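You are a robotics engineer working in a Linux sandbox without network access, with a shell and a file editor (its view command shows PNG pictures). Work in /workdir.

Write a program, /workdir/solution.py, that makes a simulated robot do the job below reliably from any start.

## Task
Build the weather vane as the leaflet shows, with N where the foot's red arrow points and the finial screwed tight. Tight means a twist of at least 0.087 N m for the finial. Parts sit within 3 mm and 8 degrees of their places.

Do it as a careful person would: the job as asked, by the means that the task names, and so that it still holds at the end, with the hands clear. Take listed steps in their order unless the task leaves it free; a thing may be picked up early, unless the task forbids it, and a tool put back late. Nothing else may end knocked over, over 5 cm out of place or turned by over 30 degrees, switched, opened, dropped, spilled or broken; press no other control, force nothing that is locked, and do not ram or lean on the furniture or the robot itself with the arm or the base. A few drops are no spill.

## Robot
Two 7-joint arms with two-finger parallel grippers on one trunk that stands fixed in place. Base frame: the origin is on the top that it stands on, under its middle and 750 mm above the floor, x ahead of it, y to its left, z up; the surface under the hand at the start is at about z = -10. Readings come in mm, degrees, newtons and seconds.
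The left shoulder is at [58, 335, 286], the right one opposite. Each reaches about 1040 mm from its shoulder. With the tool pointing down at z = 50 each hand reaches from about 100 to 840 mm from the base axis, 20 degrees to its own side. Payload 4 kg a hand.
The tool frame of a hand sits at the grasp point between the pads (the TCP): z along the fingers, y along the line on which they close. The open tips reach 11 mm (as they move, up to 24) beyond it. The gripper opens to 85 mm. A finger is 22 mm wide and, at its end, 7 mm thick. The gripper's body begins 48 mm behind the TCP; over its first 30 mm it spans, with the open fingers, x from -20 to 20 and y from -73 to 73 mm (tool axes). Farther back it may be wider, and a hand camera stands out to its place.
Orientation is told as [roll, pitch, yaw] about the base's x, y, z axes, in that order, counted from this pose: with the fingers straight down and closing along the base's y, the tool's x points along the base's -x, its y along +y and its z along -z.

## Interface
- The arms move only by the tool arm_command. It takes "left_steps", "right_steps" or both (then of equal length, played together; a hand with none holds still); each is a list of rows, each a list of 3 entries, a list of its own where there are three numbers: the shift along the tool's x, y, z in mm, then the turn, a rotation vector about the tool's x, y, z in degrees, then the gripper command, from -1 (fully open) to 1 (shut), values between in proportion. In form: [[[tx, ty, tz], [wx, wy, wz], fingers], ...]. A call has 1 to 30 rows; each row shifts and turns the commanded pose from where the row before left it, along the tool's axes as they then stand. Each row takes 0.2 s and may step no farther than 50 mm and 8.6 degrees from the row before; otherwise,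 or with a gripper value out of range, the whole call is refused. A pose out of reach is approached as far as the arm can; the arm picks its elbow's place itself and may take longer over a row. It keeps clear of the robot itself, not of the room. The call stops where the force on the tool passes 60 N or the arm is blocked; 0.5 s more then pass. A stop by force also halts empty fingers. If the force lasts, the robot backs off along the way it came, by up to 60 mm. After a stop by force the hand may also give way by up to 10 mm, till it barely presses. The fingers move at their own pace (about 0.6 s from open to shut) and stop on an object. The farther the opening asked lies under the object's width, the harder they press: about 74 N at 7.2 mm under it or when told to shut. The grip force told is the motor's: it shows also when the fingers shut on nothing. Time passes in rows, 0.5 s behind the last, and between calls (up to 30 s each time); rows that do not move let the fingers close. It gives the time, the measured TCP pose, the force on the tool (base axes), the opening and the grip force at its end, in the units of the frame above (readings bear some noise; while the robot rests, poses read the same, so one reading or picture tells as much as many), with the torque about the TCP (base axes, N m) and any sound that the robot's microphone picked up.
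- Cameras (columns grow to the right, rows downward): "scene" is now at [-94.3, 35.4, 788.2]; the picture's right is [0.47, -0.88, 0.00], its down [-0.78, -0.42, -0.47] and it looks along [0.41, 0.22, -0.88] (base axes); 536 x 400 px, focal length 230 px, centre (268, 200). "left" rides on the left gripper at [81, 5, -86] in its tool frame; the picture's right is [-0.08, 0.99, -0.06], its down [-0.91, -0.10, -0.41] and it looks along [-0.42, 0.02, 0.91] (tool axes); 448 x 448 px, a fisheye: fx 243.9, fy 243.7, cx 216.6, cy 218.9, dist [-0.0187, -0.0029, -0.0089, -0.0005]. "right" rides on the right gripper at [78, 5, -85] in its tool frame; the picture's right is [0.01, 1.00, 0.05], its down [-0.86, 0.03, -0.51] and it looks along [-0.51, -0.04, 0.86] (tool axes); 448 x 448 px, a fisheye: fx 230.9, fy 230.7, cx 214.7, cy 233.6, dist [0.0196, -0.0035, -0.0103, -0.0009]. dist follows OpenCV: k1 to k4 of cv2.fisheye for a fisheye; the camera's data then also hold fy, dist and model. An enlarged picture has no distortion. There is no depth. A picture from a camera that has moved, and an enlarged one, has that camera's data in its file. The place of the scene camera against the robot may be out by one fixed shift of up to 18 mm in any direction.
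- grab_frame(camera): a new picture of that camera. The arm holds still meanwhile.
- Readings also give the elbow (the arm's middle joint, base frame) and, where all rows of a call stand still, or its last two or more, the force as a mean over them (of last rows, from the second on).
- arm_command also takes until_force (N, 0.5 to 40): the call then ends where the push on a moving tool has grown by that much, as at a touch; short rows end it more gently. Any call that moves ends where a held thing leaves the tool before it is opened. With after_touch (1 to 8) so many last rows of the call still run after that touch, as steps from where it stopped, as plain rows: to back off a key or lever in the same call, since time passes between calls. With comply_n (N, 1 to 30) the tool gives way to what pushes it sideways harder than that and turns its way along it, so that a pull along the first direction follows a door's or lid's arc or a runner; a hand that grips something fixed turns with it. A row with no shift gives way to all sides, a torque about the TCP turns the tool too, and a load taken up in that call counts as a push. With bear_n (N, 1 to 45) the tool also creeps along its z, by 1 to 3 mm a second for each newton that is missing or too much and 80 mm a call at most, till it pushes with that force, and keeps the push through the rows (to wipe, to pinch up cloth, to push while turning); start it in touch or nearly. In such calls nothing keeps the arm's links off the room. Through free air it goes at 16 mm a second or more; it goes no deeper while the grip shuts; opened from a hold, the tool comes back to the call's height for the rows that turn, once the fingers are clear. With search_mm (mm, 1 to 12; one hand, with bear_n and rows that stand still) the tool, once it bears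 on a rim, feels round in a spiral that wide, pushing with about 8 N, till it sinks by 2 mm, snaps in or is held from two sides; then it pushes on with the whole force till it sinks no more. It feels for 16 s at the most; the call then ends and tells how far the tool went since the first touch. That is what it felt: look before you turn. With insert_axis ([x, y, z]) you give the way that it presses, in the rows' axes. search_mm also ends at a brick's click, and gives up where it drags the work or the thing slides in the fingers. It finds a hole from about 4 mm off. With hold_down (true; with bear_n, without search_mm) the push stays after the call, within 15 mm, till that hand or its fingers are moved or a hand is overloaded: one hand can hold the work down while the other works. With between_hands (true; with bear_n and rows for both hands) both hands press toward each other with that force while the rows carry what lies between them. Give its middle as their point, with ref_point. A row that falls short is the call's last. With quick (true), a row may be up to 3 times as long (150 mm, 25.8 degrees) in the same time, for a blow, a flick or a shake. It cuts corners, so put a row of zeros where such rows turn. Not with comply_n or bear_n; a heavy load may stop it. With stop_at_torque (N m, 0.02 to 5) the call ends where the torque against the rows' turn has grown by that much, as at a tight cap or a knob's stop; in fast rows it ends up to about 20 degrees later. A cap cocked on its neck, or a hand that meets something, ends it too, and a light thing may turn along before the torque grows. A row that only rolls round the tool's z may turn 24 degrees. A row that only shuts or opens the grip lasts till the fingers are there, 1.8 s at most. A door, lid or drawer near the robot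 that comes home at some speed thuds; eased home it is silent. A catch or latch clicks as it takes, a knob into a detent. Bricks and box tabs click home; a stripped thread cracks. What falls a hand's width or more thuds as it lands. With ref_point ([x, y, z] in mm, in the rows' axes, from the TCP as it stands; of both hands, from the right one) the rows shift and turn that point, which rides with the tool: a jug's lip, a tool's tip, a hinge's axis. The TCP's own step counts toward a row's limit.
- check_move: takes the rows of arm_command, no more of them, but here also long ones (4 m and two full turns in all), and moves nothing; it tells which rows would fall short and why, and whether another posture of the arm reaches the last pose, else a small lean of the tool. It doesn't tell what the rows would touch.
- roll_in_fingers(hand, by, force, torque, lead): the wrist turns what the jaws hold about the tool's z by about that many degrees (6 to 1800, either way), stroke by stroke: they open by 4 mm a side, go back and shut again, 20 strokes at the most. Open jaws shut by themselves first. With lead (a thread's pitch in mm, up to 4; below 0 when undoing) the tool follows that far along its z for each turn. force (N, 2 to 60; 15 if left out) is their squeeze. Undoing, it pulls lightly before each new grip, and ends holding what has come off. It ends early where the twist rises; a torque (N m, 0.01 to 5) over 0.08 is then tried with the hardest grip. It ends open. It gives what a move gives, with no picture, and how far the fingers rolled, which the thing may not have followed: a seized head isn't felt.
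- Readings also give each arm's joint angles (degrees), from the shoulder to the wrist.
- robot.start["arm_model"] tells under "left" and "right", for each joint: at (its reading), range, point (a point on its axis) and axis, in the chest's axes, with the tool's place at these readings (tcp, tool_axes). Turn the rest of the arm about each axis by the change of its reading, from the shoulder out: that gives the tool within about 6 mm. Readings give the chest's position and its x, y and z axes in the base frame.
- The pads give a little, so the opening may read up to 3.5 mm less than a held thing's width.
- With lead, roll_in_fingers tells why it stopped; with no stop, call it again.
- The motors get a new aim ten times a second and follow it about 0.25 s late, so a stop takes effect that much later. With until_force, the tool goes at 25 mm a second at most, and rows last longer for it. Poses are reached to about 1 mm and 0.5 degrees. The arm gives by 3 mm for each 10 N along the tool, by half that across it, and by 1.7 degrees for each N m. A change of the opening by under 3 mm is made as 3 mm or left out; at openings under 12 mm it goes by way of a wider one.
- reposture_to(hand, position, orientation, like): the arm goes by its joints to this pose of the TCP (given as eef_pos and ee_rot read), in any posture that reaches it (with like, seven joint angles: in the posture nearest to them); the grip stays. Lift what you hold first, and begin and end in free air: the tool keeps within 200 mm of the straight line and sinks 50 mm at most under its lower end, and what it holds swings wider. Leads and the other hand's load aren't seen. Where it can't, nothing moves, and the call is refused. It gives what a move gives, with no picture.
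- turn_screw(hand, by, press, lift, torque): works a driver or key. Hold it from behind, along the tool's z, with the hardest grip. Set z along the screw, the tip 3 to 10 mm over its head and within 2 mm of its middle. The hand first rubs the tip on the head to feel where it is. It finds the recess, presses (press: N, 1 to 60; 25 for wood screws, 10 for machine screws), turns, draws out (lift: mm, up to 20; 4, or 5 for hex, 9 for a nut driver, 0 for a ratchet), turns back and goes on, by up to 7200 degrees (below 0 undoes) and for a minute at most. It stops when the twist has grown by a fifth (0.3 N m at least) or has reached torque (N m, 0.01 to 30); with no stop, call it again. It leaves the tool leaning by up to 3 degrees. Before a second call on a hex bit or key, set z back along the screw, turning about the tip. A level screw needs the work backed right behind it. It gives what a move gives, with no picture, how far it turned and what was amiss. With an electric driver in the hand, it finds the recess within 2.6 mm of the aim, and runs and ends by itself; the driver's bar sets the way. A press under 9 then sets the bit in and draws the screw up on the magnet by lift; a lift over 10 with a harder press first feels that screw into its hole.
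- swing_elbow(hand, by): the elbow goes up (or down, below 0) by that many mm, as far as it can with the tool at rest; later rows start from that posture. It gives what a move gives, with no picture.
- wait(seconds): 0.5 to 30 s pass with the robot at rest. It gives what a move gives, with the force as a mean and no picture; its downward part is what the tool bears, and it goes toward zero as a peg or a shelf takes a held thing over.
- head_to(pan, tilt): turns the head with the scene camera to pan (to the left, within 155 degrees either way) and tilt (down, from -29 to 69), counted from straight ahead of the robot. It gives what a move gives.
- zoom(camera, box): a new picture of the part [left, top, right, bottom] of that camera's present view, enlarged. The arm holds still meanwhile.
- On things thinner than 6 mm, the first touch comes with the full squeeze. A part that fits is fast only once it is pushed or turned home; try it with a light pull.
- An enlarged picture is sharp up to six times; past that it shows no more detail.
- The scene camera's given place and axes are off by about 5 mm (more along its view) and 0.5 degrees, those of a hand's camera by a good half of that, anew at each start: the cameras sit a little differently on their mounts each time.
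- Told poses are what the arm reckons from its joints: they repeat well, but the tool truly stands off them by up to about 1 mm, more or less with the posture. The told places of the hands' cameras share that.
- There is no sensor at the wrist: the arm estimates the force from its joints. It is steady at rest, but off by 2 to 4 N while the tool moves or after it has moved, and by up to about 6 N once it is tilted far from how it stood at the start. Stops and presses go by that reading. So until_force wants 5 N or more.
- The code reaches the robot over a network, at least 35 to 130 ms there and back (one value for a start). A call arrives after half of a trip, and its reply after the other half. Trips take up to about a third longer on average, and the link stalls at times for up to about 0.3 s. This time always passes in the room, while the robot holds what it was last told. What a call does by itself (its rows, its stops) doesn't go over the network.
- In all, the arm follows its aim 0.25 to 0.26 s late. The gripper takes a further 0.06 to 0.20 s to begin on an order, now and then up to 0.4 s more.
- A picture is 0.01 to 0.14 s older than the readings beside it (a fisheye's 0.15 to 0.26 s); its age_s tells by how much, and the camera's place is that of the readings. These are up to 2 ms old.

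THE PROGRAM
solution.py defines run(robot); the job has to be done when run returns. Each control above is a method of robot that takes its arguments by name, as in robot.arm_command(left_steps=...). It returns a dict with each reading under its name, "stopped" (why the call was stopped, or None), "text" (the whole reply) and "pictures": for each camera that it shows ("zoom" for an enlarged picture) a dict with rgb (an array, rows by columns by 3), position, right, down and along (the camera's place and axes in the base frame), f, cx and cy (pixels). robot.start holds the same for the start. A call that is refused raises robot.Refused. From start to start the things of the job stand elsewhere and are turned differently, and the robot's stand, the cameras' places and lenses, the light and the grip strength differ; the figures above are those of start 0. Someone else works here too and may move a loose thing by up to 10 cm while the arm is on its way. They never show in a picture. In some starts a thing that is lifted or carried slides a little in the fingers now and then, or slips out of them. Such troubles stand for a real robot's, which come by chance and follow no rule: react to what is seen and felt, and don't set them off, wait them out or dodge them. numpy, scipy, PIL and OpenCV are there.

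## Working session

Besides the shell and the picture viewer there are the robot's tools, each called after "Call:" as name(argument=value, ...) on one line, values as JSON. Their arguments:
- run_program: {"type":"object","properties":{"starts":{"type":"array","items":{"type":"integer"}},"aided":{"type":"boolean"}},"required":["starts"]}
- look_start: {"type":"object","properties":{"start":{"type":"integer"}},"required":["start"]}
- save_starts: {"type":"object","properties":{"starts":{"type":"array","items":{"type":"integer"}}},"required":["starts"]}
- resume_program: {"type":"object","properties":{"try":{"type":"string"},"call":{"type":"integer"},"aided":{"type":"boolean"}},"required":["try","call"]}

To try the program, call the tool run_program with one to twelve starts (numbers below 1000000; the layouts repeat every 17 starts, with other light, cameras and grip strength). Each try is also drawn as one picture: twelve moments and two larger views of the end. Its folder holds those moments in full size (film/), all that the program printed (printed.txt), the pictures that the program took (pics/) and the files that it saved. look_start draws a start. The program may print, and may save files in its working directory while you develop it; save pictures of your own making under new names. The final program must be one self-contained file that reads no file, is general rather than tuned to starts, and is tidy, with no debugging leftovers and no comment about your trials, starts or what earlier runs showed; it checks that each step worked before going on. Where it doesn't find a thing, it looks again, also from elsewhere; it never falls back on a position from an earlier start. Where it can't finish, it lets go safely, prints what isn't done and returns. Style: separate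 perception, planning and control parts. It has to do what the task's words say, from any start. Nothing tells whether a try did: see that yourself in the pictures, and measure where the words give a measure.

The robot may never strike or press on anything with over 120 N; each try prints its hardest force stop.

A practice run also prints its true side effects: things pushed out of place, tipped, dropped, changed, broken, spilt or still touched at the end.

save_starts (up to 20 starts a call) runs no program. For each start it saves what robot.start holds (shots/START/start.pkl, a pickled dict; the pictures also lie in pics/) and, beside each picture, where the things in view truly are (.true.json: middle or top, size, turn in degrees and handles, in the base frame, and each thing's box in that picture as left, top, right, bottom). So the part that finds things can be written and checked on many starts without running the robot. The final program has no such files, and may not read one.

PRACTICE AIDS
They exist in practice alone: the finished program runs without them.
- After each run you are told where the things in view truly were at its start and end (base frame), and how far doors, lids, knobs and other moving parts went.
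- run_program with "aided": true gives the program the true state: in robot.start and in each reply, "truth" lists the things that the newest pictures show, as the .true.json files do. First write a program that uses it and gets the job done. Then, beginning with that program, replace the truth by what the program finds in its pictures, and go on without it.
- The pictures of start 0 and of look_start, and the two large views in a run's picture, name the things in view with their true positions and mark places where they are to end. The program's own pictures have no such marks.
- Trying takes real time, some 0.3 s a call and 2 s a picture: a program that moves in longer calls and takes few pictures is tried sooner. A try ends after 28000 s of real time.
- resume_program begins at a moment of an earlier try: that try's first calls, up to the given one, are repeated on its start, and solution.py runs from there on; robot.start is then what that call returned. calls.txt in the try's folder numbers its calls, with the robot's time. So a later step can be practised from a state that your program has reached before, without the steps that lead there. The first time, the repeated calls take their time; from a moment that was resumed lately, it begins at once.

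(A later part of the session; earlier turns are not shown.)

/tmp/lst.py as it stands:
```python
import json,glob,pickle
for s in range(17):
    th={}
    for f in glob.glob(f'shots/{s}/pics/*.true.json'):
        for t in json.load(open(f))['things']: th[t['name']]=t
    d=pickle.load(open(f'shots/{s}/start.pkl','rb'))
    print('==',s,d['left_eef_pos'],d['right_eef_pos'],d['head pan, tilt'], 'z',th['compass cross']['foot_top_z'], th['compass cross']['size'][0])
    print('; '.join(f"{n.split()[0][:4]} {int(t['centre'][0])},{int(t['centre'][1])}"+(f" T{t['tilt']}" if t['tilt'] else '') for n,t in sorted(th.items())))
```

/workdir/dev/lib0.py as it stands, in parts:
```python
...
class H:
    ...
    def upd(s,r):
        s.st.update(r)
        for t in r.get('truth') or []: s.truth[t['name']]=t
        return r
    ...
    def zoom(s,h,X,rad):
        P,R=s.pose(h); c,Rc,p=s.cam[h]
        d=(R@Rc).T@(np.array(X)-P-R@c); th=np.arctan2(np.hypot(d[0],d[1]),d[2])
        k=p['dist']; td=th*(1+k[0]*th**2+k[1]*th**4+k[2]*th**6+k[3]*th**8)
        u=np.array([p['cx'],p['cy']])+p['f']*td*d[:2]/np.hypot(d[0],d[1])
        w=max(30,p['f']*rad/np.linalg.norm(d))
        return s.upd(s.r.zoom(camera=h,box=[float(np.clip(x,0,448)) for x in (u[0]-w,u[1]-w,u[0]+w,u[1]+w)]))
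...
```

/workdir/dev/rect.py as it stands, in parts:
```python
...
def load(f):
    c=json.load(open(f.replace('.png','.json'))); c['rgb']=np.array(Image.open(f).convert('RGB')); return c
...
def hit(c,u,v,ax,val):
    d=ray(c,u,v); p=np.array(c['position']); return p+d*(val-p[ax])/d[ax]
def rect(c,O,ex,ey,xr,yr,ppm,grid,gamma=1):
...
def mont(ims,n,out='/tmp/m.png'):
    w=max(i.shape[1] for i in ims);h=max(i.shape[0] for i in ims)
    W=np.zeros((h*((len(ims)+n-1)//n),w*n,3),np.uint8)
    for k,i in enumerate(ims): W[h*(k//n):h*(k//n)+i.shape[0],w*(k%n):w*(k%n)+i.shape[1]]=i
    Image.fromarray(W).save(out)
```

View /tmp/m.png

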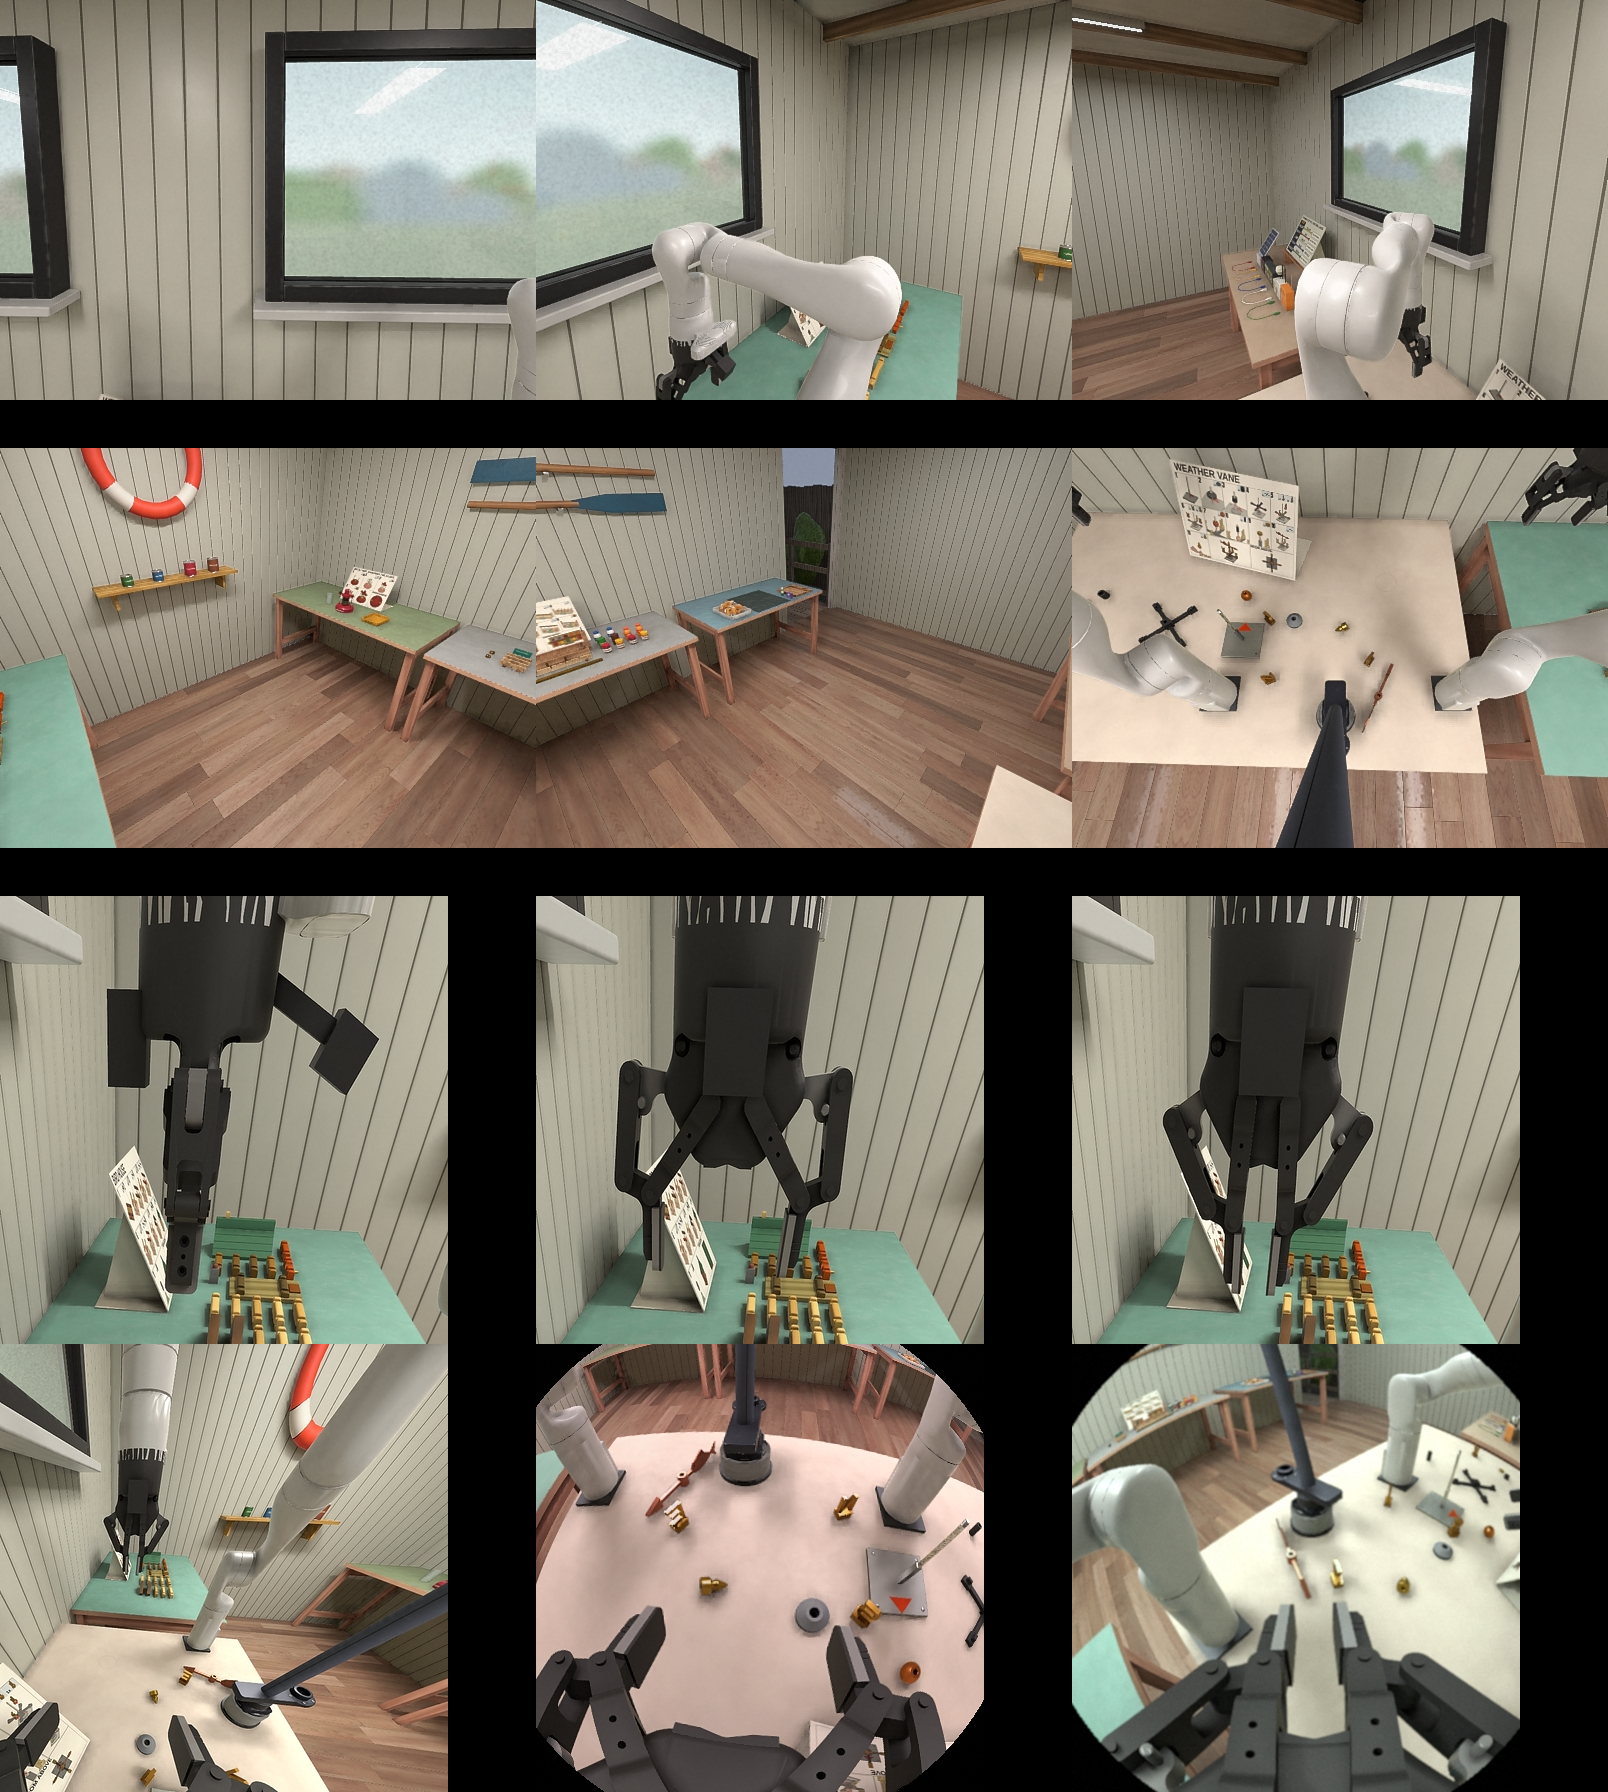

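```bash
cd /workdir && python3 - <<'E'
import sys; sys.path.insert(0,'dev')
from rect import *
d='runs/005_start2/pics/'
a=rect(load(d+'020_zoom.png'),[380,-170,330],[-1,0,0],[0,0,1],(-70,110),(-30,180),2.6,10,.6)
b=rect(load(d+'024_zoom.png'),[380,-170,330],[-1,0,0],[0,0,1],(-90,90),(-30,180),2.6,10,.6)
c=rect(load(d+'028_zoom.png'),[0,0,0],[1,0,0],[0,0,1],(-220,140),(-30,390),1.3,20,.6)
e=rect(load(d+'033_left.png'),[0,0,0],[0,1,0],[0,0,1],(-180,180),(-30,390),1.3,20,.6)
mont([a,b,c,e],4)
s=load(d+'015_scene.png')
for uv in[(378,73),(100,66),(415,324),(5,313),(263,268),(168,228),(166,262),(362,228)]: print(uv,hit(s,*uv,2,-9).round())
s=load(d+'005_scene.png'); 
for x in(740,780,820): print(hit(s,253,315,0,x).round())
E
```

```text
(378, 73) [ 738. -426.   -9.]
(100, 66) [776. 655.  -9.]
(415, 324) [-144. -392.   -9.]
(5, 313) [-115.  712.   -9.]
(263, 268) [ 3. 14. -9.]
(168, 228) [121. 302.  -9.]
(166, 262) [ 20. 294.  -9.]
(362, 228) [ 120. -285.   -9.]
[740.  45. 468.]
[780.  48. 446.]
[820.  50. 425.]
```

View /tmp/m.png

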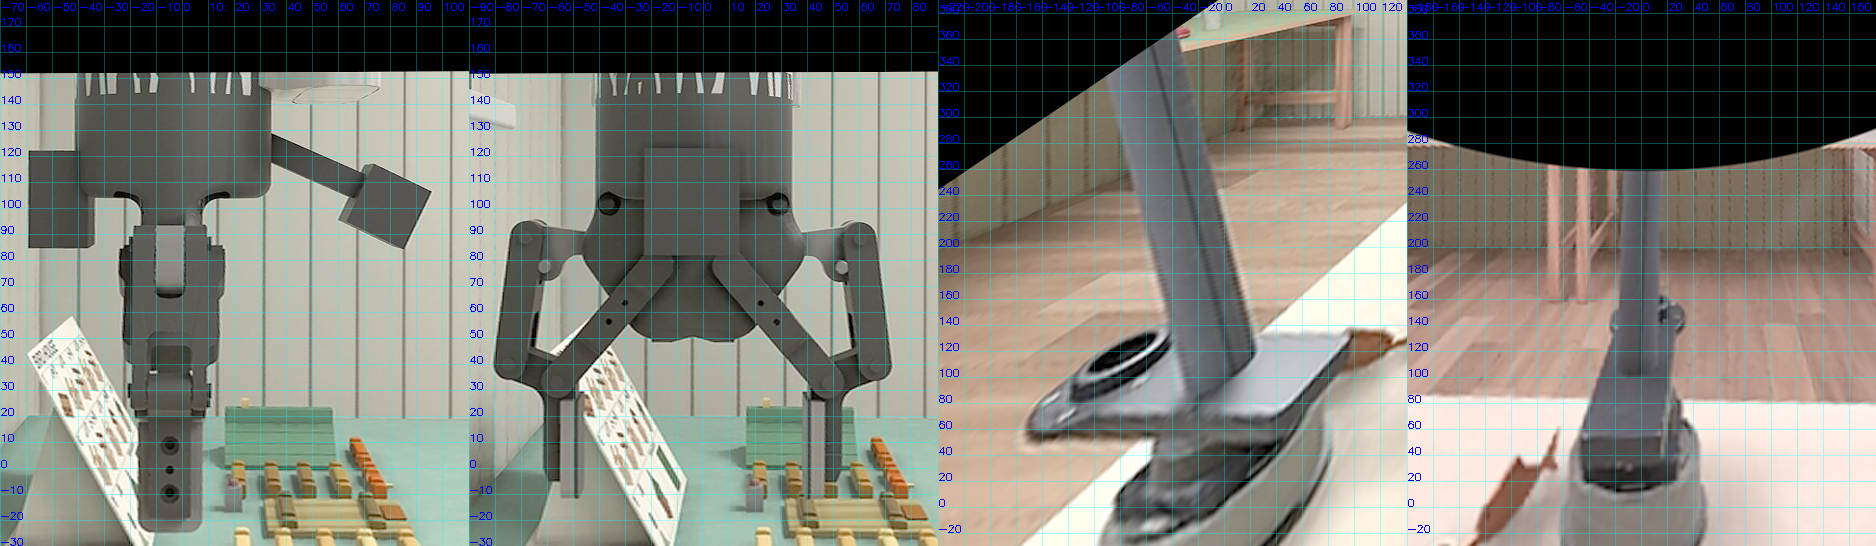

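Call:
save_starts(starts=[17,18,19,20,21,22,23,24,25,26,27,28,29,30,31,32,33,34,51,68])

```text
shots/17: start.pkl, pics/000_scene.true.json, pics/000_right.true.json, pics/000_left.true.json
shots/18: start.pkl, pics/000_scene.true.json, pics/000_right.true.json, pics/000_left.true.json
shots/19: start.pkl, pics/000_scene.true.json, pics/000_right.true.json, pics/000_left.true.json
shots/20: start.pkl, pics/000_scene.true.json, pics/000_right.true.json, pics/000_left.true.json
shots/21: start.pkl, pics/000_scene.true.json, pics/000_right.true.json, pics/000_left.true.json
shots/22: start.pkl, pics/000_scene.true.json, pics/000_right.true.json, pics/000_left.true.json
shots/23: start.pkl, pics/000_scene.true.json, pics/000_right.true.json, pics/000_left.true.json
shots/24: start.pkl, pics/000_scene.true.json, pics/000_right.true.json, pics/000_left.true.json
shots/25: start.pkl, pics/000_scene.true.json, pics/000_right.true.json, pics/000_left.true.json
shots/26: start.pkl, pics/000_scene.true.json, pics/000_right.true.json, pics/000_left.true.json
shots/27: start.pkl, pics/000_scene.true.json, pics/000_right.true.json, pics/000_left.true.json
shots/28: start.pkl, pics/000_scene.true.json, pics/000_right.true.json, pics/000_left.true.json
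shots/29: start.pkl, pics/000_scene.true.json, pics/000_right.true.json, pics/000_left.true.json
shots/30: start.pkl, pics/000_scene.true.json, pics/000_right.true.json, pics/000_left.true.json
shots/31: start.pkl, pics/000_scene.true.json, pics/000_right.true.json, pics/000_left.true.json
shots/32: start.pkl, pics/000_scene.true.json, pics/000_right.true.json, pics/000_left.true.json
shots/33: start.pkl, pics/000_scene.true.json, pics/000_right.true.json, pics/000_left.true.json
shots/34: start.pkl, pics/000_scene.true.json, pics/000_right.true.json, pics/000_left.true.json
shots/51: start.pkl, pics/000_scene.true.json, pics/000_right.true.json, pics/000_left.true.json
shots/68: start.pkl, pics/000_scene.true.json, pics/000_right.true.json, pics/000_left.true.json
```

```bash
cd /workdir && sed -i 's/range(17)/(0,17,34,51,1,18)/' /tmp/lst.py && python3 /tmp/lst.py && python3 - <<'E'
import sys,glob; sys.path.insert(0,'dev')
from rect import *
ims=[]
for s in list(range(35))+[51,68]:
    th={}
    for f in glob.glob(f'shots/{s}/pics/*.true.json'):
        for t in json.load(open(f))['things']: th[t['name']]=t
    if 'leaflet' not in th: continue
    t=th['leaflet']; a=np.radians(t['yaw']); ex=np.array([np.cos(a),np.sin(a),0]); ey=np.array([-np.sin(a),np.cos(a),0])
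    k=t['size'][0]/410
    O=np.array(t['centre'])-ey*t['size'][1]/2; O[2]=t['foot_top_z'][0]
    up=ey*np.sin(np.radians(25))+[0,0,np.cos(np.radians(25))]
    im=rect(load(f'shots/{s}/pics/000_scene.png'),O,ex*k,up*k,(-215,215),(-10,300),.55,0)
    cv2.putText(im,str(s),(200,15),0,.5,(255,0,0),1); ims.append(im)
mont(ims,6)
E
```

```text
== 0 [341.6, 422.5, 443.0] [371.7, 57.9, 343.3] [28.3, 61.9] z [-10.0, 17.0] 207.0
bear 291,671; comp 285,452; copp 314,150; east 461,308; fini 127,-36 T107; fish 287,13; leaf 621,167; long 469,471; nort 455,158; rain 311,738; shor 475,684; sout 255,-66; west 90,68
== 17 [339.2, 487.0, 408.7] [374.3, 40.2, 381.0] [37.2, 59.5] z [-10.0, 17.0] 207.0
bear 291,671; comp 285,452; copp 314,150; east 461,308; fini 123,-32 T106; fish 287,13; leaf 621,167; long 469,471; nort 455,158; rain 311,738; shor 475,684; sout 255,-66; west 90,68
== 34 [334.8, 514.1, 405.1] [375.1, 27.4, 400.9] [33.4, 58.1] z [-10.0, 17.0] 207.0
bear 291,671; comp 285,452; copp 314,150; east 461,308; fini 127,-36 T107; fish 287,13; leaf 621,167; long 469,471; nort 455,158; rain 311,738; shor 475,684; sout 255,-66; west 90,68
== 51 [313.0, 444.3, 449.9] [372.0, 58.6, 364.1] [34.8, 62.3] z [-10.0, 17.0] 207.0
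bear 291,671; comp 285,452; copp 314,150; east 461,308; fini 127,-36 T107; fish 287,13; leaf 621,167; long 469,471; nort 455,158; rain 311,738; shor 475,684; sout 255,-66; west 90,68
== 1 [348.4, 417.2, 416.6] [457.4, 48.5, 361.7] [17.6, 61.6] z [-5.0, 23.0] 210.0
bear 543,611; comp 576,352; copp 670,672; east 331,358; fini 102,179 T109; fish 325,85; leaf 597,-18; long 450,135; nort 225,186; rain 234,320; shor 495,223; sout 145,281; west 84,-178
== 18 [422.5, 442.6, 423.9] [373.0, 49.9, 452.5] [13.6, 61.0] z [-5.0, 23.0] 210.0
bear 543,611; comp 576,352; copp 670,672; east 331,358; fini 102,179 T109; fish 325,85; leaf 597,-18; long 450,135; nort 225,186; rain 234,320; shor 495,223; sout 145,281; west 84,-178
```

View /tmp/m.png

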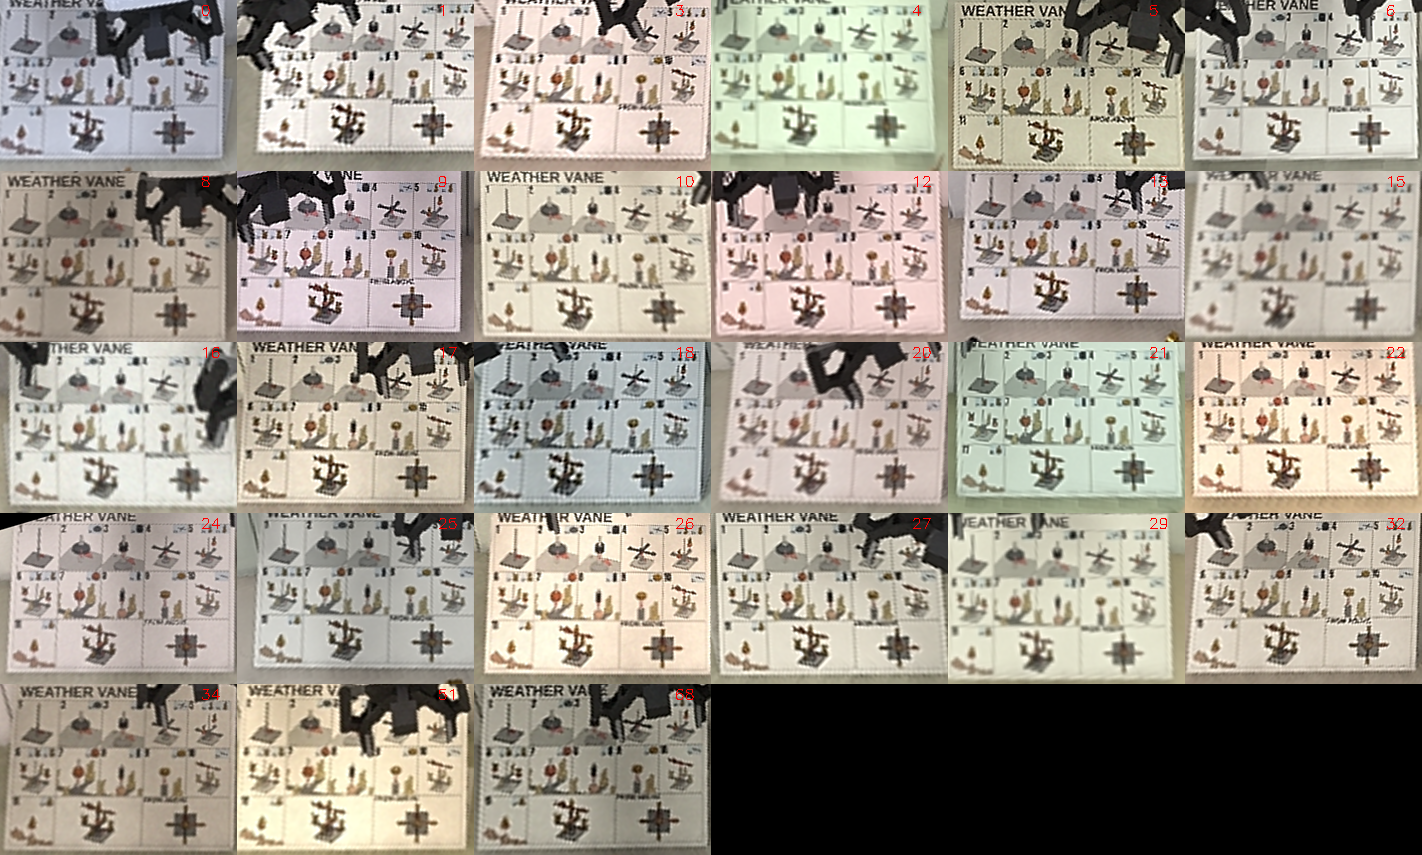

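```bash
mkdir -p /workdir/src && cd /workdir && cat > src/a_geometry.py <<'E'
"""Builds the weather vane of the leaflet with two arms and their hand cameras.

Lengths are in mm, angles in degrees, poses are 4 x 4 matrices in the base frame.
The file has five parts: geometry, shapes, perception, planning and control.
"""
import heapq
import itertools
from collections import namedtuple
from functools import lru_cache

import cv2
import numpy as np
from scipy.spatial.transform import Rotation

# =============================================================================
# Geometry
# =============================================================================

X, Y, Z = np.eye(3)
TOOL_DOWN = np.diag([-1.0, 1.0, -1.0, 1.0])
inverse = np.linalg.inv


def length(vectors):
    return np.sqrt(np.einsum("...i,...i", vectors, vectors))


def unit(vectors):
    return vectors / np.maximum(length(vectors), 1e-9)[..., None]


def turn(axis, degrees):
    """The pose (or poses) turned about a unit axis through the origin."""
    angle = np.radians(degrees)[..., None, None]
    cross = np.zeros((4, 4))
    cross[:3, :3] = [[0, -axis[2], axis[1]], [axis[2], 0, -axis[0]], [-axis[1], axis[0], 0]]
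    return np.eye(4) + np.sin(angle) * cross + (1 - np.cos(angle)) * (cross @ cross)


def shift(offset):
    """The pose (or poses) shifted by an offset."""
    offset = np.asarray(offset, float)
    pose = np.tile(np.eye(4), offset.shape[:-1] + (1, 1))
    pose[..., :3, 3] = offset
    return pose


def placed(pose, points):
    """Points given in a pose's axes, told in the axes that the pose is given in."""
    return points @ np.swapaxes(pose[..., :3, :3], -1, -2) + pose[..., None, :3, 3]


def nudged(pose, step):
    """The pose shifted by step[:3] and turned about its own origin by the vector step[3:]."""
    result = pose.copy()
    result[:3, :3] = Rotation.from_rotvec(step[3:6], degrees=True).as_matrix() @ pose[:3, :3]
    result[:3, 3] += step[:3]
    return result


def step_between(start, end):
    """The step that nudges one pose (or each of many) onto another."""
    rotation = end[..., :3, :3] @ np.swapaxes(start[..., :3, :3], -1, -2)
    return np.concatenate([end[..., :3, 3] - start[..., :3, 3],
                           Rotation.from_matrix(rotation).as_rotvec(degrees=True)], -1)


def between(start, end, stride, swing):
    """Poses along the straight way to `end`, at most `stride` and `swing` apart."""
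    step = step_between(start, end)
    count = int(max(1, np.ceil(length(step[:3]) / stride), np.ceil(length(step[3:]) / swing)))
    return [nudged(start, step * (i + 1) / count) for i in range(count)]


def raised(pose, height):
    return shift(height * Z) @ pose


def heading(pose):
    return np.degrees(np.arctan2(pose[1, 0], pose[0, 0]))


def lean(pose):
    """The angle between a pose's z and the vertical."""
    return np.degrees(np.arccos(np.clip(pose[..., 2, 2], -1, 1)))


E
cat > src/d1_kinematics.py <<'E'
# =============================================================================
# Planning
# =============================================================================

Solid = namedtuple("Solid", "pose half radius")   # a box, grown all round by a radius

JOINT_MARGIN = 4.0
ROUTE_CLEARANCE = 25.0
ARM_CLEARANCE = 12.0


def capsule(start, end, radius):
    start, end = np.asarray(start, float), np.asarray(end, float)
    pose = shift((start + end) / 2)
    pose[:3, :3] = Rotation.align_vectors(unit(end - start), Z)[0].as_matrix()
    return Solid(pose, length(end - start) / 2 * Z, radius)


def box(pose, low, high, radius=0.0):
    low, high = np.asarray(low, float), np.asarray(high, float)
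    return Solid(pose @ shift((low + high) / 2), (high - low) / 2 - radius, radius)


MAST = [capsule((-50, 0, -20), (-50, 0, 40), 55), capsule((-55, 0, 80), (-130, 0, 760), 30),
        box(np.eye(4), (-185, -40, 70), (25, 40, 115), 10), capsule((-130, 0, 780), (-130, 0, 860), 110)]


def clearance(centres, radii, solids):
    """How far each set of spheres keeps from the solids; centres is (sets, spheres, 3)."""
    result = np.full(len(centres), 60.0)
    middle = centres.mean(1)
    spread = (length(centres - middle[:, None]) + radii).max(1)

    def distance(points, solid):
        local = (points - solid.pose[:3, 3]) @ solid.pose[:3, :3]
        return length(np.maximum(np.abs(local) - solid.half, 0)) - solid.radius

    for solid in solids:
        near = distance(middle, solid) - spread < result
        if near.any():
            result[near] = np.minimum(result[near], (distance(centres[near], solid) - radii).min(1))
    return result


@lru_cache(maxsize=None)
def hand_spheres(gap):
    """Spheres (x, y, z, radius) that cover the hand at this opening, in the tool frame."""
    tip, side = tip_reach(gap), gap / 2
    half = [(x, side + 3.5 + back / 14, tip - back, 4.5 + back / 14)
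            for x in (-6.5, 0, 6.5) for back in (5, 12, 20, 29)]
    half += [(x, side + 13, tip - 42, 12) for x in (-8, 8)]
    half += [(x, (side + 22) * (1 - t) + (44 + side * 0.4) * t, (tip - 50) * (1 - t) - (62 + side * 0.5) * t, 12)
             for x in (-5, 5) for t in (0, 0.33, 0.67, 1)]
    half += [(x, y, z, 13) for x in (-8, 8) for y, z in ((8, -60), (26, -62), (12, -82), (32, -82))]
    half += [(-46, 7, z, 14) for z in (-94, -112)] + [(-52, 12, -89, 7)]
    half += [(62, 25, -163, 28)]
    spheres = half + [(x, -y, z, r) for x, y, z, r in half]
    spheres += [(0, 0, z, 42) for z in (-122, -150)] + [(0, 0, z, 45) for z in (-185, -220, -255)]
    spheres += [(0, 0, -305, 55), (55, 3, -116, 14), (84, 5, -100, 23), (62, 0, -163, 28)]
    return np.array(spheres, float)


class Arm:
    """One arm's kinematics. Postures are rows of seven joint angles."""

    SWIVELS = (0, 25, -25, 50, -50, 75, -75)

    def __init__(self, model, chest):
        self.limits = np.array(model["range"], float).T
        self.points = placed(chest, np.array(model["point"], float))
        self.axes = unit(np.array(model["axis"], float) @ chest[:3, :3].T)
        self.tool = shift(model["tcp"])
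        self.tool[:3, :3] = Rotation.from_matrix(np.transpose(model["tool_axes"])).as_matrix()
        self.tool = chest @ self.tool
        self.points, self.axes, self.tool = (a[0] for a in self.chain(-np.array([model["at"]])))
        self.signs = np.sign(self.axes[range(7), [2, 1, 2, 1, 2, 1, 2]])
        self.shoulder = np.append(self.points[0, :2], self.points[1, 2])
        self.upper, self.fore, self.hand = np.diff(np.append(self.points[1::2, 2], self.tool[2, 3]))
        foot = self.shoulder * [1, 1, 0]
        self.column = [capsule(foot, self.shoulder, 48), box(shift(foot), (-52, -52, -20), (52, 52, 5))]

    def chain(self, postures):
        """Each posture's joint points, joint axes and tool pose."""
        link = np.tile(np.eye(4), (len(postures), 1, 1))
        points, axes = [], []
        for point, axis, angle in zip(self.points, self.axes, postures.T):
            points.append(link[:, :3, :3] @ point + link[:, :3, 3])
            axes.append(link[:, :3, :3] @ axis)
            joint = turn(axis, angle)
            joint[:, :3, 3] = point - joint[:, :3, :3] @ point
            link = link @ joint
        return np.stack(points, 1), np.stack(axes, 1), link @ self.tool

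    def margin(self, postures):
        """The angle left to the nearest joint stop; a nearly straight elbow counts as one."""
        room = np.minimum(postures - self.limits[0], self.limits[1] - postures).min(-1)
        return np.minimum(room, postures[..., 3] - 14)

    def follow(self, postures, tools, rounds=4):
        """The postures that reach the tool poses by the least change, and their misses."""
        weights = np.array([1, 1, 1, 5, 5, 5.0])
        for _ in range(rounds):
            points, axes, now = self.chain(postures)
            miss = step_between(now, tools) * weights
            rates = np.concatenate([np.radians(np.cross(axes, now[:, None, :3, 3] - points)), axes], 2) * weights
            gram = np.swapaxes(rates, 1, 2) @ rates + 0.01 * np.eye(6)
            postures = postures + np.clip(rates @ np.linalg.solve(gram, miss[..., None]), -20, 20)[..., 0]
        return postures, length(miss)

    def solve(self, tools, swivel):
        """Postures for tool poses with the elbow swivelled from its top place, for both wrist flips.

        The few mm by which the joints' axes miss one another are left out. NaN is out of reach.
        """
        span = tools[:, :3, 3] - self.hand * tools[:, :3, 2] - self.shoulder
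        distance, along = length(span), unit(span)
        cosine = (distance ** 2 - self.upper ** 2 - self.fore ** 2) / (2 * self.upper * self.fore)
        bend = np.arccos(np.where(np.abs(cosine) < 1, cosine, np.nan))
        rise = np.arctan2(self.fore * np.sin(bend), self.upper + self.fore * np.cos(bend))[:, None]
        up = unit(Z - along * along[:, 2:])
        out = np.cos(np.radians(swivel)) * up + np.sin(np.radians(swivel)) * np.cross(along, up)
        upper, hinge = np.cos(rise) * along + np.sin(rise) * out, np.cross(out, along)
        upper_axes = np.stack([np.cross(hinge, upper), hinge, upper], 2)
        fore_axes = upper_axes @ turn(Y, np.degrees(bend))[:, :3, :3]

        def both_zyz(r):
            angles = np.degrees(np.stack([np.arctan2(r[:, 1, 2], r[:, 0, 2]), np.arccos(np.clip(r[:, 2, 2], -1, 1)),
                                          np.arctan2(r[:, 2, 1], -r[:, 2, 0])], 1))
            return angles, (angles * [1, -1, 1] + [360, 180, 360]) % 360 - 180

        plain, flipped = both_zyz(upper_axes)
        shoulder = np.where(np.abs(plain[:, 2:]) < 110, plain, flipped)
        wrists = both_zyz(np.swapaxes(fore_axes, 1, 2) @ tools[:, :3, :3] @ self.tool[:3, :3].T)
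        return [np.column_stack([shoulder, np.degrees(bend), wrist]) * self.signs for wrist in wrists]

    def solids(self, posture):
        """The arm as an obstacle for the other one."""
        points, _, tool = (a[0] for a in self.chain(posture[None]))
        return self.column + [capsule(points[1], points[3], 60), capsule(points[3], points[5], 55),
                              box(tool, (-60, -75, -350), (105, 75, 25), 30)]

    def link_clearance(self, postures, solids):
        """How far the upper arm and forearm keep from the solids, and the hand from the upper arm."""
        points, _, tool = self.chain(postures)
        share = np.linspace(0.15, 1, 7)[:, None]
        upper, fore = (points[:, [a]] * (1 - share) + points[:, [b]] * share for a, b in ((1, 3), (3, 5)))
        hand = placed(tool, np.array([[0, 0, -20], [0, 35, -70], [0, -35, -70], [65, 0, -105], [45, 0, -165.0]]))
        inner = length(hand[:, :, None] - upper[:, None]).min((1, 2)) - 92
        return np.minimum(inner, clearance(np.concatenate([upper, fore], 1), np.repeat([58, 50], 7), solids))

    def reach(self, tools, solids, near=None):
        """The best posture for each tool pose and what it costs (infinite: there is none)."""
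        best, costs = np.zeros((len(tools), 7)), np.full(len(tools), np.inf)
        for swivel in self.SWIVELS:
            todo = np.flatnonzero(costs > abs(swivel) / 25)
            for postures in self.solve(tools[todo], swivel):
                margin = self.margin(postures)
                cost = abs(swivel) / 25 + np.maximum(0, 20 - margin) / 8
                if near is not None:
                    cost += np.abs(postures - near).max(1) / 200
                good = np.flatnonzero((margin > JOINT_MARGIN) & (cost < costs[todo]))
                if len(good):
                    good = good[self.link_clearance(postures[good], solids) > ARM_CLEARANCE]
                    best[todo[good]], costs[todo[good]] = postures[good], cost[good]
        return best, costs

    def room(self, postures, spheres, solids, floor):
        """How far the whole arm, with these spheres on its tool, keeps from solids and floor."""
        centres = placed(self.chain(postures)[2], spheres[:, :3])
        return np.minimum.reduce([clearance(centres, spheres[:, 3], solids + self.column),
                                  self.link_clearance(postures, solids),
                                  (centres[..., 2] - spheres[:, 3]).min(1) - floor])

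    def route(self, start, end, spheres, solids, floor):
        """Postures that lead clear of everything from start to end, or None."""
        def room(postures):
            return self.room(postures, spheres, solids, floor)

        ends = np.array([start, end])
        tight = room(ends) - 2

        def is_free(a, b):
            way = np.linspace(a, b, int(np.abs(b - a).max() / 2) + 2)
            needed = (tight + np.abs(way[:, None] - ends).max(2) / 2).min(1)
            return np.all(room(way) > np.minimum(needed, ROUTE_CLEARANCE))

        def lifted(posture, height):
            return self.follow(posture[None], raised(self.chain(posture[None])[2], height), 6)[0][0]

        chance = np.random.default_rng(0)
        stops = [start, end] + [lifted(q, height) for q in (start, end, ends.mean(0)) for height in (70, 160, 280)]
        known = {}
        for spread in (15, 30, 45, 60, 80):
            nodes = np.array(stops)
            usable = (self.margin(nodes) > JOINT_MARGIN) & (room(nodes) > min(ROUTE_CLEARANCE, tight.min() + 2))
            usable[:2] = True
            gaps = np.abs(nodes[:, None] - nodes).max(2) + 0.2 * length(nodes[:, None] - nodes) + 15
            queue, reached = [(0.0, 0.0, (0,))], set()
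            while queue:
                _, cost, path = heapq.heappop(queue)
                if path[-1] in reached:
                    continue
                if len(path) > 1 and path[-2:] not in known:
                    known[path[-2:]] = is_free(nodes[path[-2]], nodes[path[-1]])
                if not known.get(path[-2:], True):
                    continue
                if path[-1] == 1:
                    return nodes[list(path[1:])]
                reached.add(path[-1])
                for node in set(np.flatnonzero(usable)) - reached:
                    total = cost + gaps[path[-1], node]
                    heapq.heappush(queue, (total + gaps[node, 1] * (node != 1), total, path + (node,)))
            stops += list(start + chance.random((25, 1)) * (end - start) + chance.normal(0, spread, (25, 7)))
        return None


E
cat > dev/explore.py <<'E'
import time
np.set_printoptions(precision=1, suppress=True, linewidth=160)
def tip_reach(gap): return 11+np.sqrt(57.15**2-(gap/2-4.9)**2)-43.04
class Ex:
    def __init__(s,robot,foot):
        s.h=H(robot); s.r=robot
        st=robot.start; chest=shift(st['chest position']); chest[:3,:3]=np.transpose(st['chest axes'])
        s.arm={k:Arm(st['arm_model'][k],chest) for k in('left','right')}
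        s.foot=np.array(foot,float); s.tz=s.h.truth['compass cross']['foot_top_z'][0]
    def q(s,k): return np.array(s.h.st[k+'_joint angles'])
    def solids(s,k,skip=None):
        o='left' if k=='right' else 'right'
        S=MAST+s.arm[o].solids(s.q(o))+[capsule(s.foot,s.foot+190*Z,25),box(shift(s.foot),(-85,-85,0),(85,85,12)),box(np.eye(4),(770,-2000,-100),(900,2000,2000))]
        for n,t in s.h.truth.items():
            if n!=skip: S.append(box(shift(t['centre'])@turn(Z,t['yaw']),-np.array(t['size'])/2,np.array(t['size'])/2))
        return S
    def goto(s,k,tools,floor=5,skip=None,clear=12,gap=85,pref=0):
        S=s.solids(k,skip); sp=hand_spheres(gap); a=s.arm[k]
        c=placed(tools,sp[:,:3]); ok=(clearance(c,sp[:,3],S+a.column)>clear)&((c[...,2]-sp[:,3]).min(1)>s.tz+floor+5)
        t0=time.time()
        q,cost=a.reach(tools,S,s.q(k)); cost[~ok]=np.inf; cost=cost+pref
        for i in np.argsort(cost)[:3]:
            if not np.isfinite(cost[i]): break
            e=a.follow(q[i:i+1],tools[i:i+1])[0][0]
            way=a.route(s.q(k),e,sp,S,s.tz+floor)
            if way is None: print('no route'); continue
            t1=time.time(); ts=s.h.st['time']
            for j,w in enumerate(way):
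                T=a.chain(w[None])[2][0]
                try: s.h.upd(s.r.reposture_to(hand=k,position=T[:3,3].tolist(),orientation=Rotation.from_matrix((T@TOOL_DOWN)[:3,:3]).as_euler('xyz',degrees=True).tolist(),like=w.tolist()))
                except s.r.Refused as x: print('refused',x); return False
            print(k,'plan %.1f real %.1f sim %.1f'%(t1-t0,time.time()-t1,s.h.st['time']-ts),len(way),'dq',s.q(k)-e,s.h.st['stopped'])
            return True
        print('unreachable'); return False
    def look(s,k,P,rad,az,tilt,dist,off=20,name=''):
        ray=np.array([-np.sin(np.radians(off)),0,np.cos(np.radians(off))])
        c=s.h.cam[k][0]
        tools=np.array([shift(P)@turn(Z,a)@turn(Y,tilt)@TOOL_DOWN@shift(-c-ray*dist) for a in az])
        if s.goto(k,tools):
            r=s.h.zoom(k,P,rad); p=r['pictures']['zoom']
            s.log.append(dict(name=name,hand=k,pic=p,pose=s.h.pose(k),gap=s.h.st[k+'_finger_gap'])); return True
    log=[]
E
cat dev/lib0.py src/a_geometry.py src/d1_kinematics.py dev/explore.py > solution.py; cat >> solution.py <<'E'
def run(robot):
    e=Ex(robot,[310,-165,-10]); h=e.h; T=h.truth
    e.goto('left',np.array([shift([250,620,400])@turn(Z,a)@TOOL_DOWN for a in range(0,360,30)]))
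    def allviews(k,names):
        for n in names:
            t=T[n]; P=np.array(t['centre']); rad=max(t['size'])*.62+4; d=200 if rad<60 else 270
            y=t['yaw']; rnd=not any(w in n for w in('letter','fish','cross','finial'))
            e.look(k,P,rad,np.arange(0,360,30) if rnd else [y+90,y-90,y+70,y-70,y+110,y-110],-55,d,name=n+' side')
            e.look(k,P,rad,np.arange(0,360,30) if rnd else [y+45,y-45,y+135,y-135],-25,d,name=n+' obl')
            e.look(k,P,rad,np.arange(0,360,30),10,d,off=10,name=n+' top')
    allviews('right',['north letter','east letter','south letter','west letter','finial','fish vane'])
    for az,tilt in((0,10),(0,-20),(90,-30),(180,-30),(270,-30),(45,-55),(135,-55),(270,-55),(90,60),(0,60)):
        e.look('right',e.foot+70*Z,125,[az,az+15,az-15],tilt,300,off=15,name='foot')
    L=T['leaflet']; F=shift(L['centre'])@turn(Z,L['yaw'])
    if e.look('right',placed(F,np.array([[0,-30,0.]]))[0],200,[L['yaw']-90],70,330,off=10,name='leaflet'):
        for x,z in((160,65),(-160,0),(-35,-85),(120,-85),(160,0),(-70,0)):
            r=h.zoom('right',placed(F,np.array([[x,-25+z*.52,z]]))[0],52); e.log.append(dict(name='leaf',pic=r['pictures']['zoom']))
    e.goto('right',np.array([shift([250,-620,400])@turn(Z,a)@TOOL_DOWN for a in range(0,360,30)]))
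    allviews('left',['compass cross','rain cone','copper ball','long sleeve','short sleeve','bearing ring'])
    for az,tilt,z in((180,-40,60),(270,-40,60),(225,-10,60),(225,-60,400),(270,-60,400),(0,70,400)):
        e.look('left',np.array([-60,0,z]),160,[az,az+15,az-15],tilt,330,off=15,name='mast')
    pickle.dump((e.log,T),open('views.pkl','wb'))
E
python3 - <<'E'
import sys; sys.path.insert(0,'/workdir/dev'); sys.path.insert(0,'/workdir')
from rect import *
print(hit(load('/workdir/shots/5/pics/000_scene.png'),287,200,2,0))
from solution import *
st=pickle.load(open('/workdir/shots/5/start.pkl','rb'))
chest=shift(st['chest position'])
for k in('left','right'):
    a=Arm(st['arm_model'][k],chest); q=np.array([st[k+'_joint angles']]); T=a.chain(q)[2]
    print(a.signs,a.upper,a.fore,a.hand,T[0,:3,3],st[k+'_eef_pos'],q,a.solve(T,0)[0])
    for sw in(0,50):
      for s in a.solve(T,sw): print(step_between(a.chain(s)[2],T),a.follow(s,T)[1])
E
```

```text
[ 290.23689508 -167.8346581     0.        ]
[-1.  1.  1.  1.  1.  1.  1.] 420.86660322816226 314.26654353851745 309.50008493380756 [371.4 -65.9 414.4] [371.3, -66.0, 413.9] [[ 51.4  27.7  -0.6  50.3   0.3 101.9 128.1]] [[ 51.8  27.7   0.   50.3   0.  101.9 128.1]]
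[[ 1.1  0.9  0.1  0.  -0.   0. ]] [0.]
[[ 0.7  0.5 -0.   0.  -0.   0. ]] [0.]
[[-8.9  8.1  7.5 -0.  -0.   0. ]] [0.]
[[-9.   7.6  7.4  0.  -0.   0. ]] [0.]
[ 1.  1. -1.  1. -1.  1. -1.] 420.7497507883305 314.31394555458337 309.5000846030514 [ 350.8 -415.5  428.7] [350.4, -415.1, 428.8] [[-115.1  -10.3  -81.    84.1  -10.3   97.4 -147.2]] [[ -16.4   -1.4   -0.    85.6   -0.    95.7 -163.7]]
[[-0.7 -1.3 -0.   0.   0.  -0. ]] [0.]
[[-0.4 -0.5 -0.1  0.   0.  -0. ]] [0.]
[[ -6.3 -11.   -5.5  -0.    0.   -0. ]] [0.]
[[ -6.6 -10.3  -5.6   0.    0.   -0. ]] [0.]
```

```bash
cd /workdir && sed -i 's/\[310,-165,-10\]/[292,-168,-10]/' solution.py && tail -22 solution.py | head -3
```

```text
def run(robot):
    e=Ex(robot,[292,-168,-10]); h=e.h; T=h.truth
    e.goto('left',np.array([shift([250,620,400])@turn(Z,a)@TOOL_DOWN for a in range(0,360,30)]))
```

Call:
run_program(starts=[5], aided=true)

```text
start 5: the program ran to its end; ended at 308 s after 119 calls; force stops 0; side effects: none; picture: runs/007_start5/film.png
truly, at the start (base frame, mm): rain cone middle [421.0, -93.0, 1.0], turned 51.0 degrees; short sleeve middle [216.0, 366.0, 2.0], turned -63.0 degrees; compass cross middle [285.0, 94.0, 4.0], turned 28.0 degrees; copper ball middle [91.0, -40.0, 6.0], turned 134.0 degrees; long sleeve middle [312.0, 284.0, 12.0], turned -77.0 degrees; bearing ring middle [92.0, 242.0, -4.0], turned -60.0 degrees; fish vane middle [501.0, -460.0, 15.0], turned 33.0 degrees; north letter middle [187.0, -358.0, 20.0], turned 144.0 degrees; east letter middle [282.0, -352.0, 20.0], turned -130.0 degrees; south letter middle [362.0, -630.0, 20.0], turned 9.0 degrees; west letter middle [422.0, -258.0, 20.0], turned 133.0 degrees; finial middle [225.0, -465.0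, 2.0], turned -135.0 degrees; leaflet middle [630.0, 7.0, 124.0], turned -74.0 degrees
truly, at the end (base frame, mm): rain cone middle [421.0, -93.0, 1.0], turned 51.0 degrees; short sleeve middle [216.0, 366.0, 2.0], turned -63.0 degrees; compass cross middle [285.0, 94.0, 4.0], turned 28.0 degrees; copper ball middle [91.0, -40.0, 6.0], turned 134.0 degrees; long sleeve middle [312.0, 284.0, 12.0], turned -77.0 degrees; bearing ring middle [92.0, 242.0, -4.0], turned -60.0 degrees; fish vane middle [501.0, -460.0, 15.0], turned 33.0 degrees; north letter middle [187.0, -358.0, 20.0], turned 144.0 degrees; east letter middle [282.0, -352.0, 20.0], turned -130.0 degrees; south letter middle [362.0, -630.0, 20.0], turned 9.0 degrees; west letter middle [422.0, -258.0, 20.0], turned 133.0 degrees; finial middle [225.0, -465.0, 2.0], turned -135.0 degrees
 plan 0.0 real 1.3 sim 2.5 1 dq [ 1.2  0.   1.4 -0.1 -0.5  0.3  0.5] None
right plan 0.0 real 3.7 sim 6.8 1 dq [-4.1  0.2 -5.2 -0.3  1.  -0.1 -1.6] None
right plan 0.0 real 2.1 sim 4.1 1 dq [-0.5  0.1 -0.1 -0.2 -0.4  0.2  0.7] None
right plan 0.0 real 4.6 sim 8.1 2 dq [ 1.  -0.1  1.   0.1 -0.2 -0.2  0.1] None
right plan 0.0 real 1.2 sim 2.4 1 dq [-0.2  0.2 -0.2 -0.3 -0.   0.2 -0.1] None
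right plan 0.0 real 1.6 sim 3.1 1 dq [-1.  -0.  -1.6  0.   0.6  0.  -0.8] None
unreachable
right plan 0.0 real 2.9 sim 5.2 2 dq [ 0.2 -0.   0.3  0.  -0.1  0.1 -0.2] None
right plan 0.0 real 4.2 sim 7.3 2 dq [-0.7  0.  -1.2 -0.   0.5  0.2 -0.8] None
right plan 0.0 real 5.9 sim 10.9 2 dq [-0.1 -0.1  0.1  0.  -0.1 -0.1  0. ] None
unreachable
unreachable
right plan 0.0 real 3.7 sim 6.9 1 dq [ 6.4 -0.2  7.1  0.2 -0.6 -0.1  0.8] None
unreachable
left plan 0.0 real 4.3 sim 7.7 2 dq [-1.1  0.1 -1.6 -0.1  0.8  0.2 -0.7] None
left plan 0.0 real 2.5 sim 4.8 1 dq [-0.   0.2 -0.4 -0.3  0.3  0.2 -0.5] None
left plan 0.0 real 5.5 sim 10.1 2 dq [-0.4  0.2 -0.6  0.1 -0.3  0.5  0.5] None
left plan 0.0 real 3.0 sim 5.6 2 dq [ 1.2 -0.1  1.7 -0.2 -2.4 -0.8  2.3] None
left plan 0.0 real 5.1 sim 9.2 2 dq [-0.9  0.2 -1.3 -0.3  1.3  0.4 -0.9] None
left plan 0.0 real 2.6 sim 4.6 2 dq [-0.2 -0.  -0.5 -0.1  0.5 -0.2 -0.6] None
left plan 0.0 real 2.2 sim 4.1 2 dq [-0.9  0.  -1.4 -0.1  1.  -0.1 -0.9] None
left plan 0.0 real 3.8 sim 7.4 1 dq [ 0.5  0.   0.8 -0.1 -0.3  0.5  0.3] None
left plan 0.0 real 3.1 sim 6.1 2 dq [-0.3  0.  -0.5  0.1  0.4 -0.  -0.5] None
left plan 0.0 real 1.1 sim 2.1 1 dq [ 0.5 -0.2  0.6  0.1 -0.2 -0.3  0.2] None
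left plan 0.0 real 5.2 sim 10.3 2 dq [ 1.5 -0.   2.  -0.1 -1.   0.2  1.1] None
left plan 0.0 real 4.0 sim 8.1 1 dq [ 0.3  0.2  0.2 -0.1 -0.   0.3  0.2] None
left plan 0.0 real 1.5 sim 3.0 1 dq [ 0.2  0.2  0.3 -0.3 -0.2  0.3  0.5] None
left plan 0.0 real 4.2 sim 8.6 1 dq [ 2.  -0.   2.7 -0.  -1.3 -0.1  1.8] None
left plan 0.0 real 4.8 sim 9.6 2 dq [-0.1  0.  -0.2 -0.2  0.1  0.1 -0.3] None
left plan 0.0 real 1.5 sim 3.2 1 dq [-1.  -0.  -1.3 -0.2  0.7  0.1 -1. ] None
unreachable
left plan 0.0 real 1.5 sim 2.8 1 dq [-0.1 -0.1  0.  -0.   0.1 -0.   0.2] None
left plan 0.1 real 4.8 sim 9.0 3 dq [-0.3 -1.7  1.1  0.1 -0.2 -1.6  1.4] None
unreachable
left plan 0.0 real 4.0 sim 7.0 1 dq [-4.   2.  -0.4 -0.1 -1.4  2.4  2.9] None
left plan 0.0 real 5.4 sim 10.1 1 dq [-0.3 -0.2  0.2 -0.1 -0.3 -0.2  0.2] None
left plan 0.4 real 6.6 sim 12.1 4 dq [-0.1  0.3 -0.6 -0.2  0.5 -0.2 -0.6] None
```

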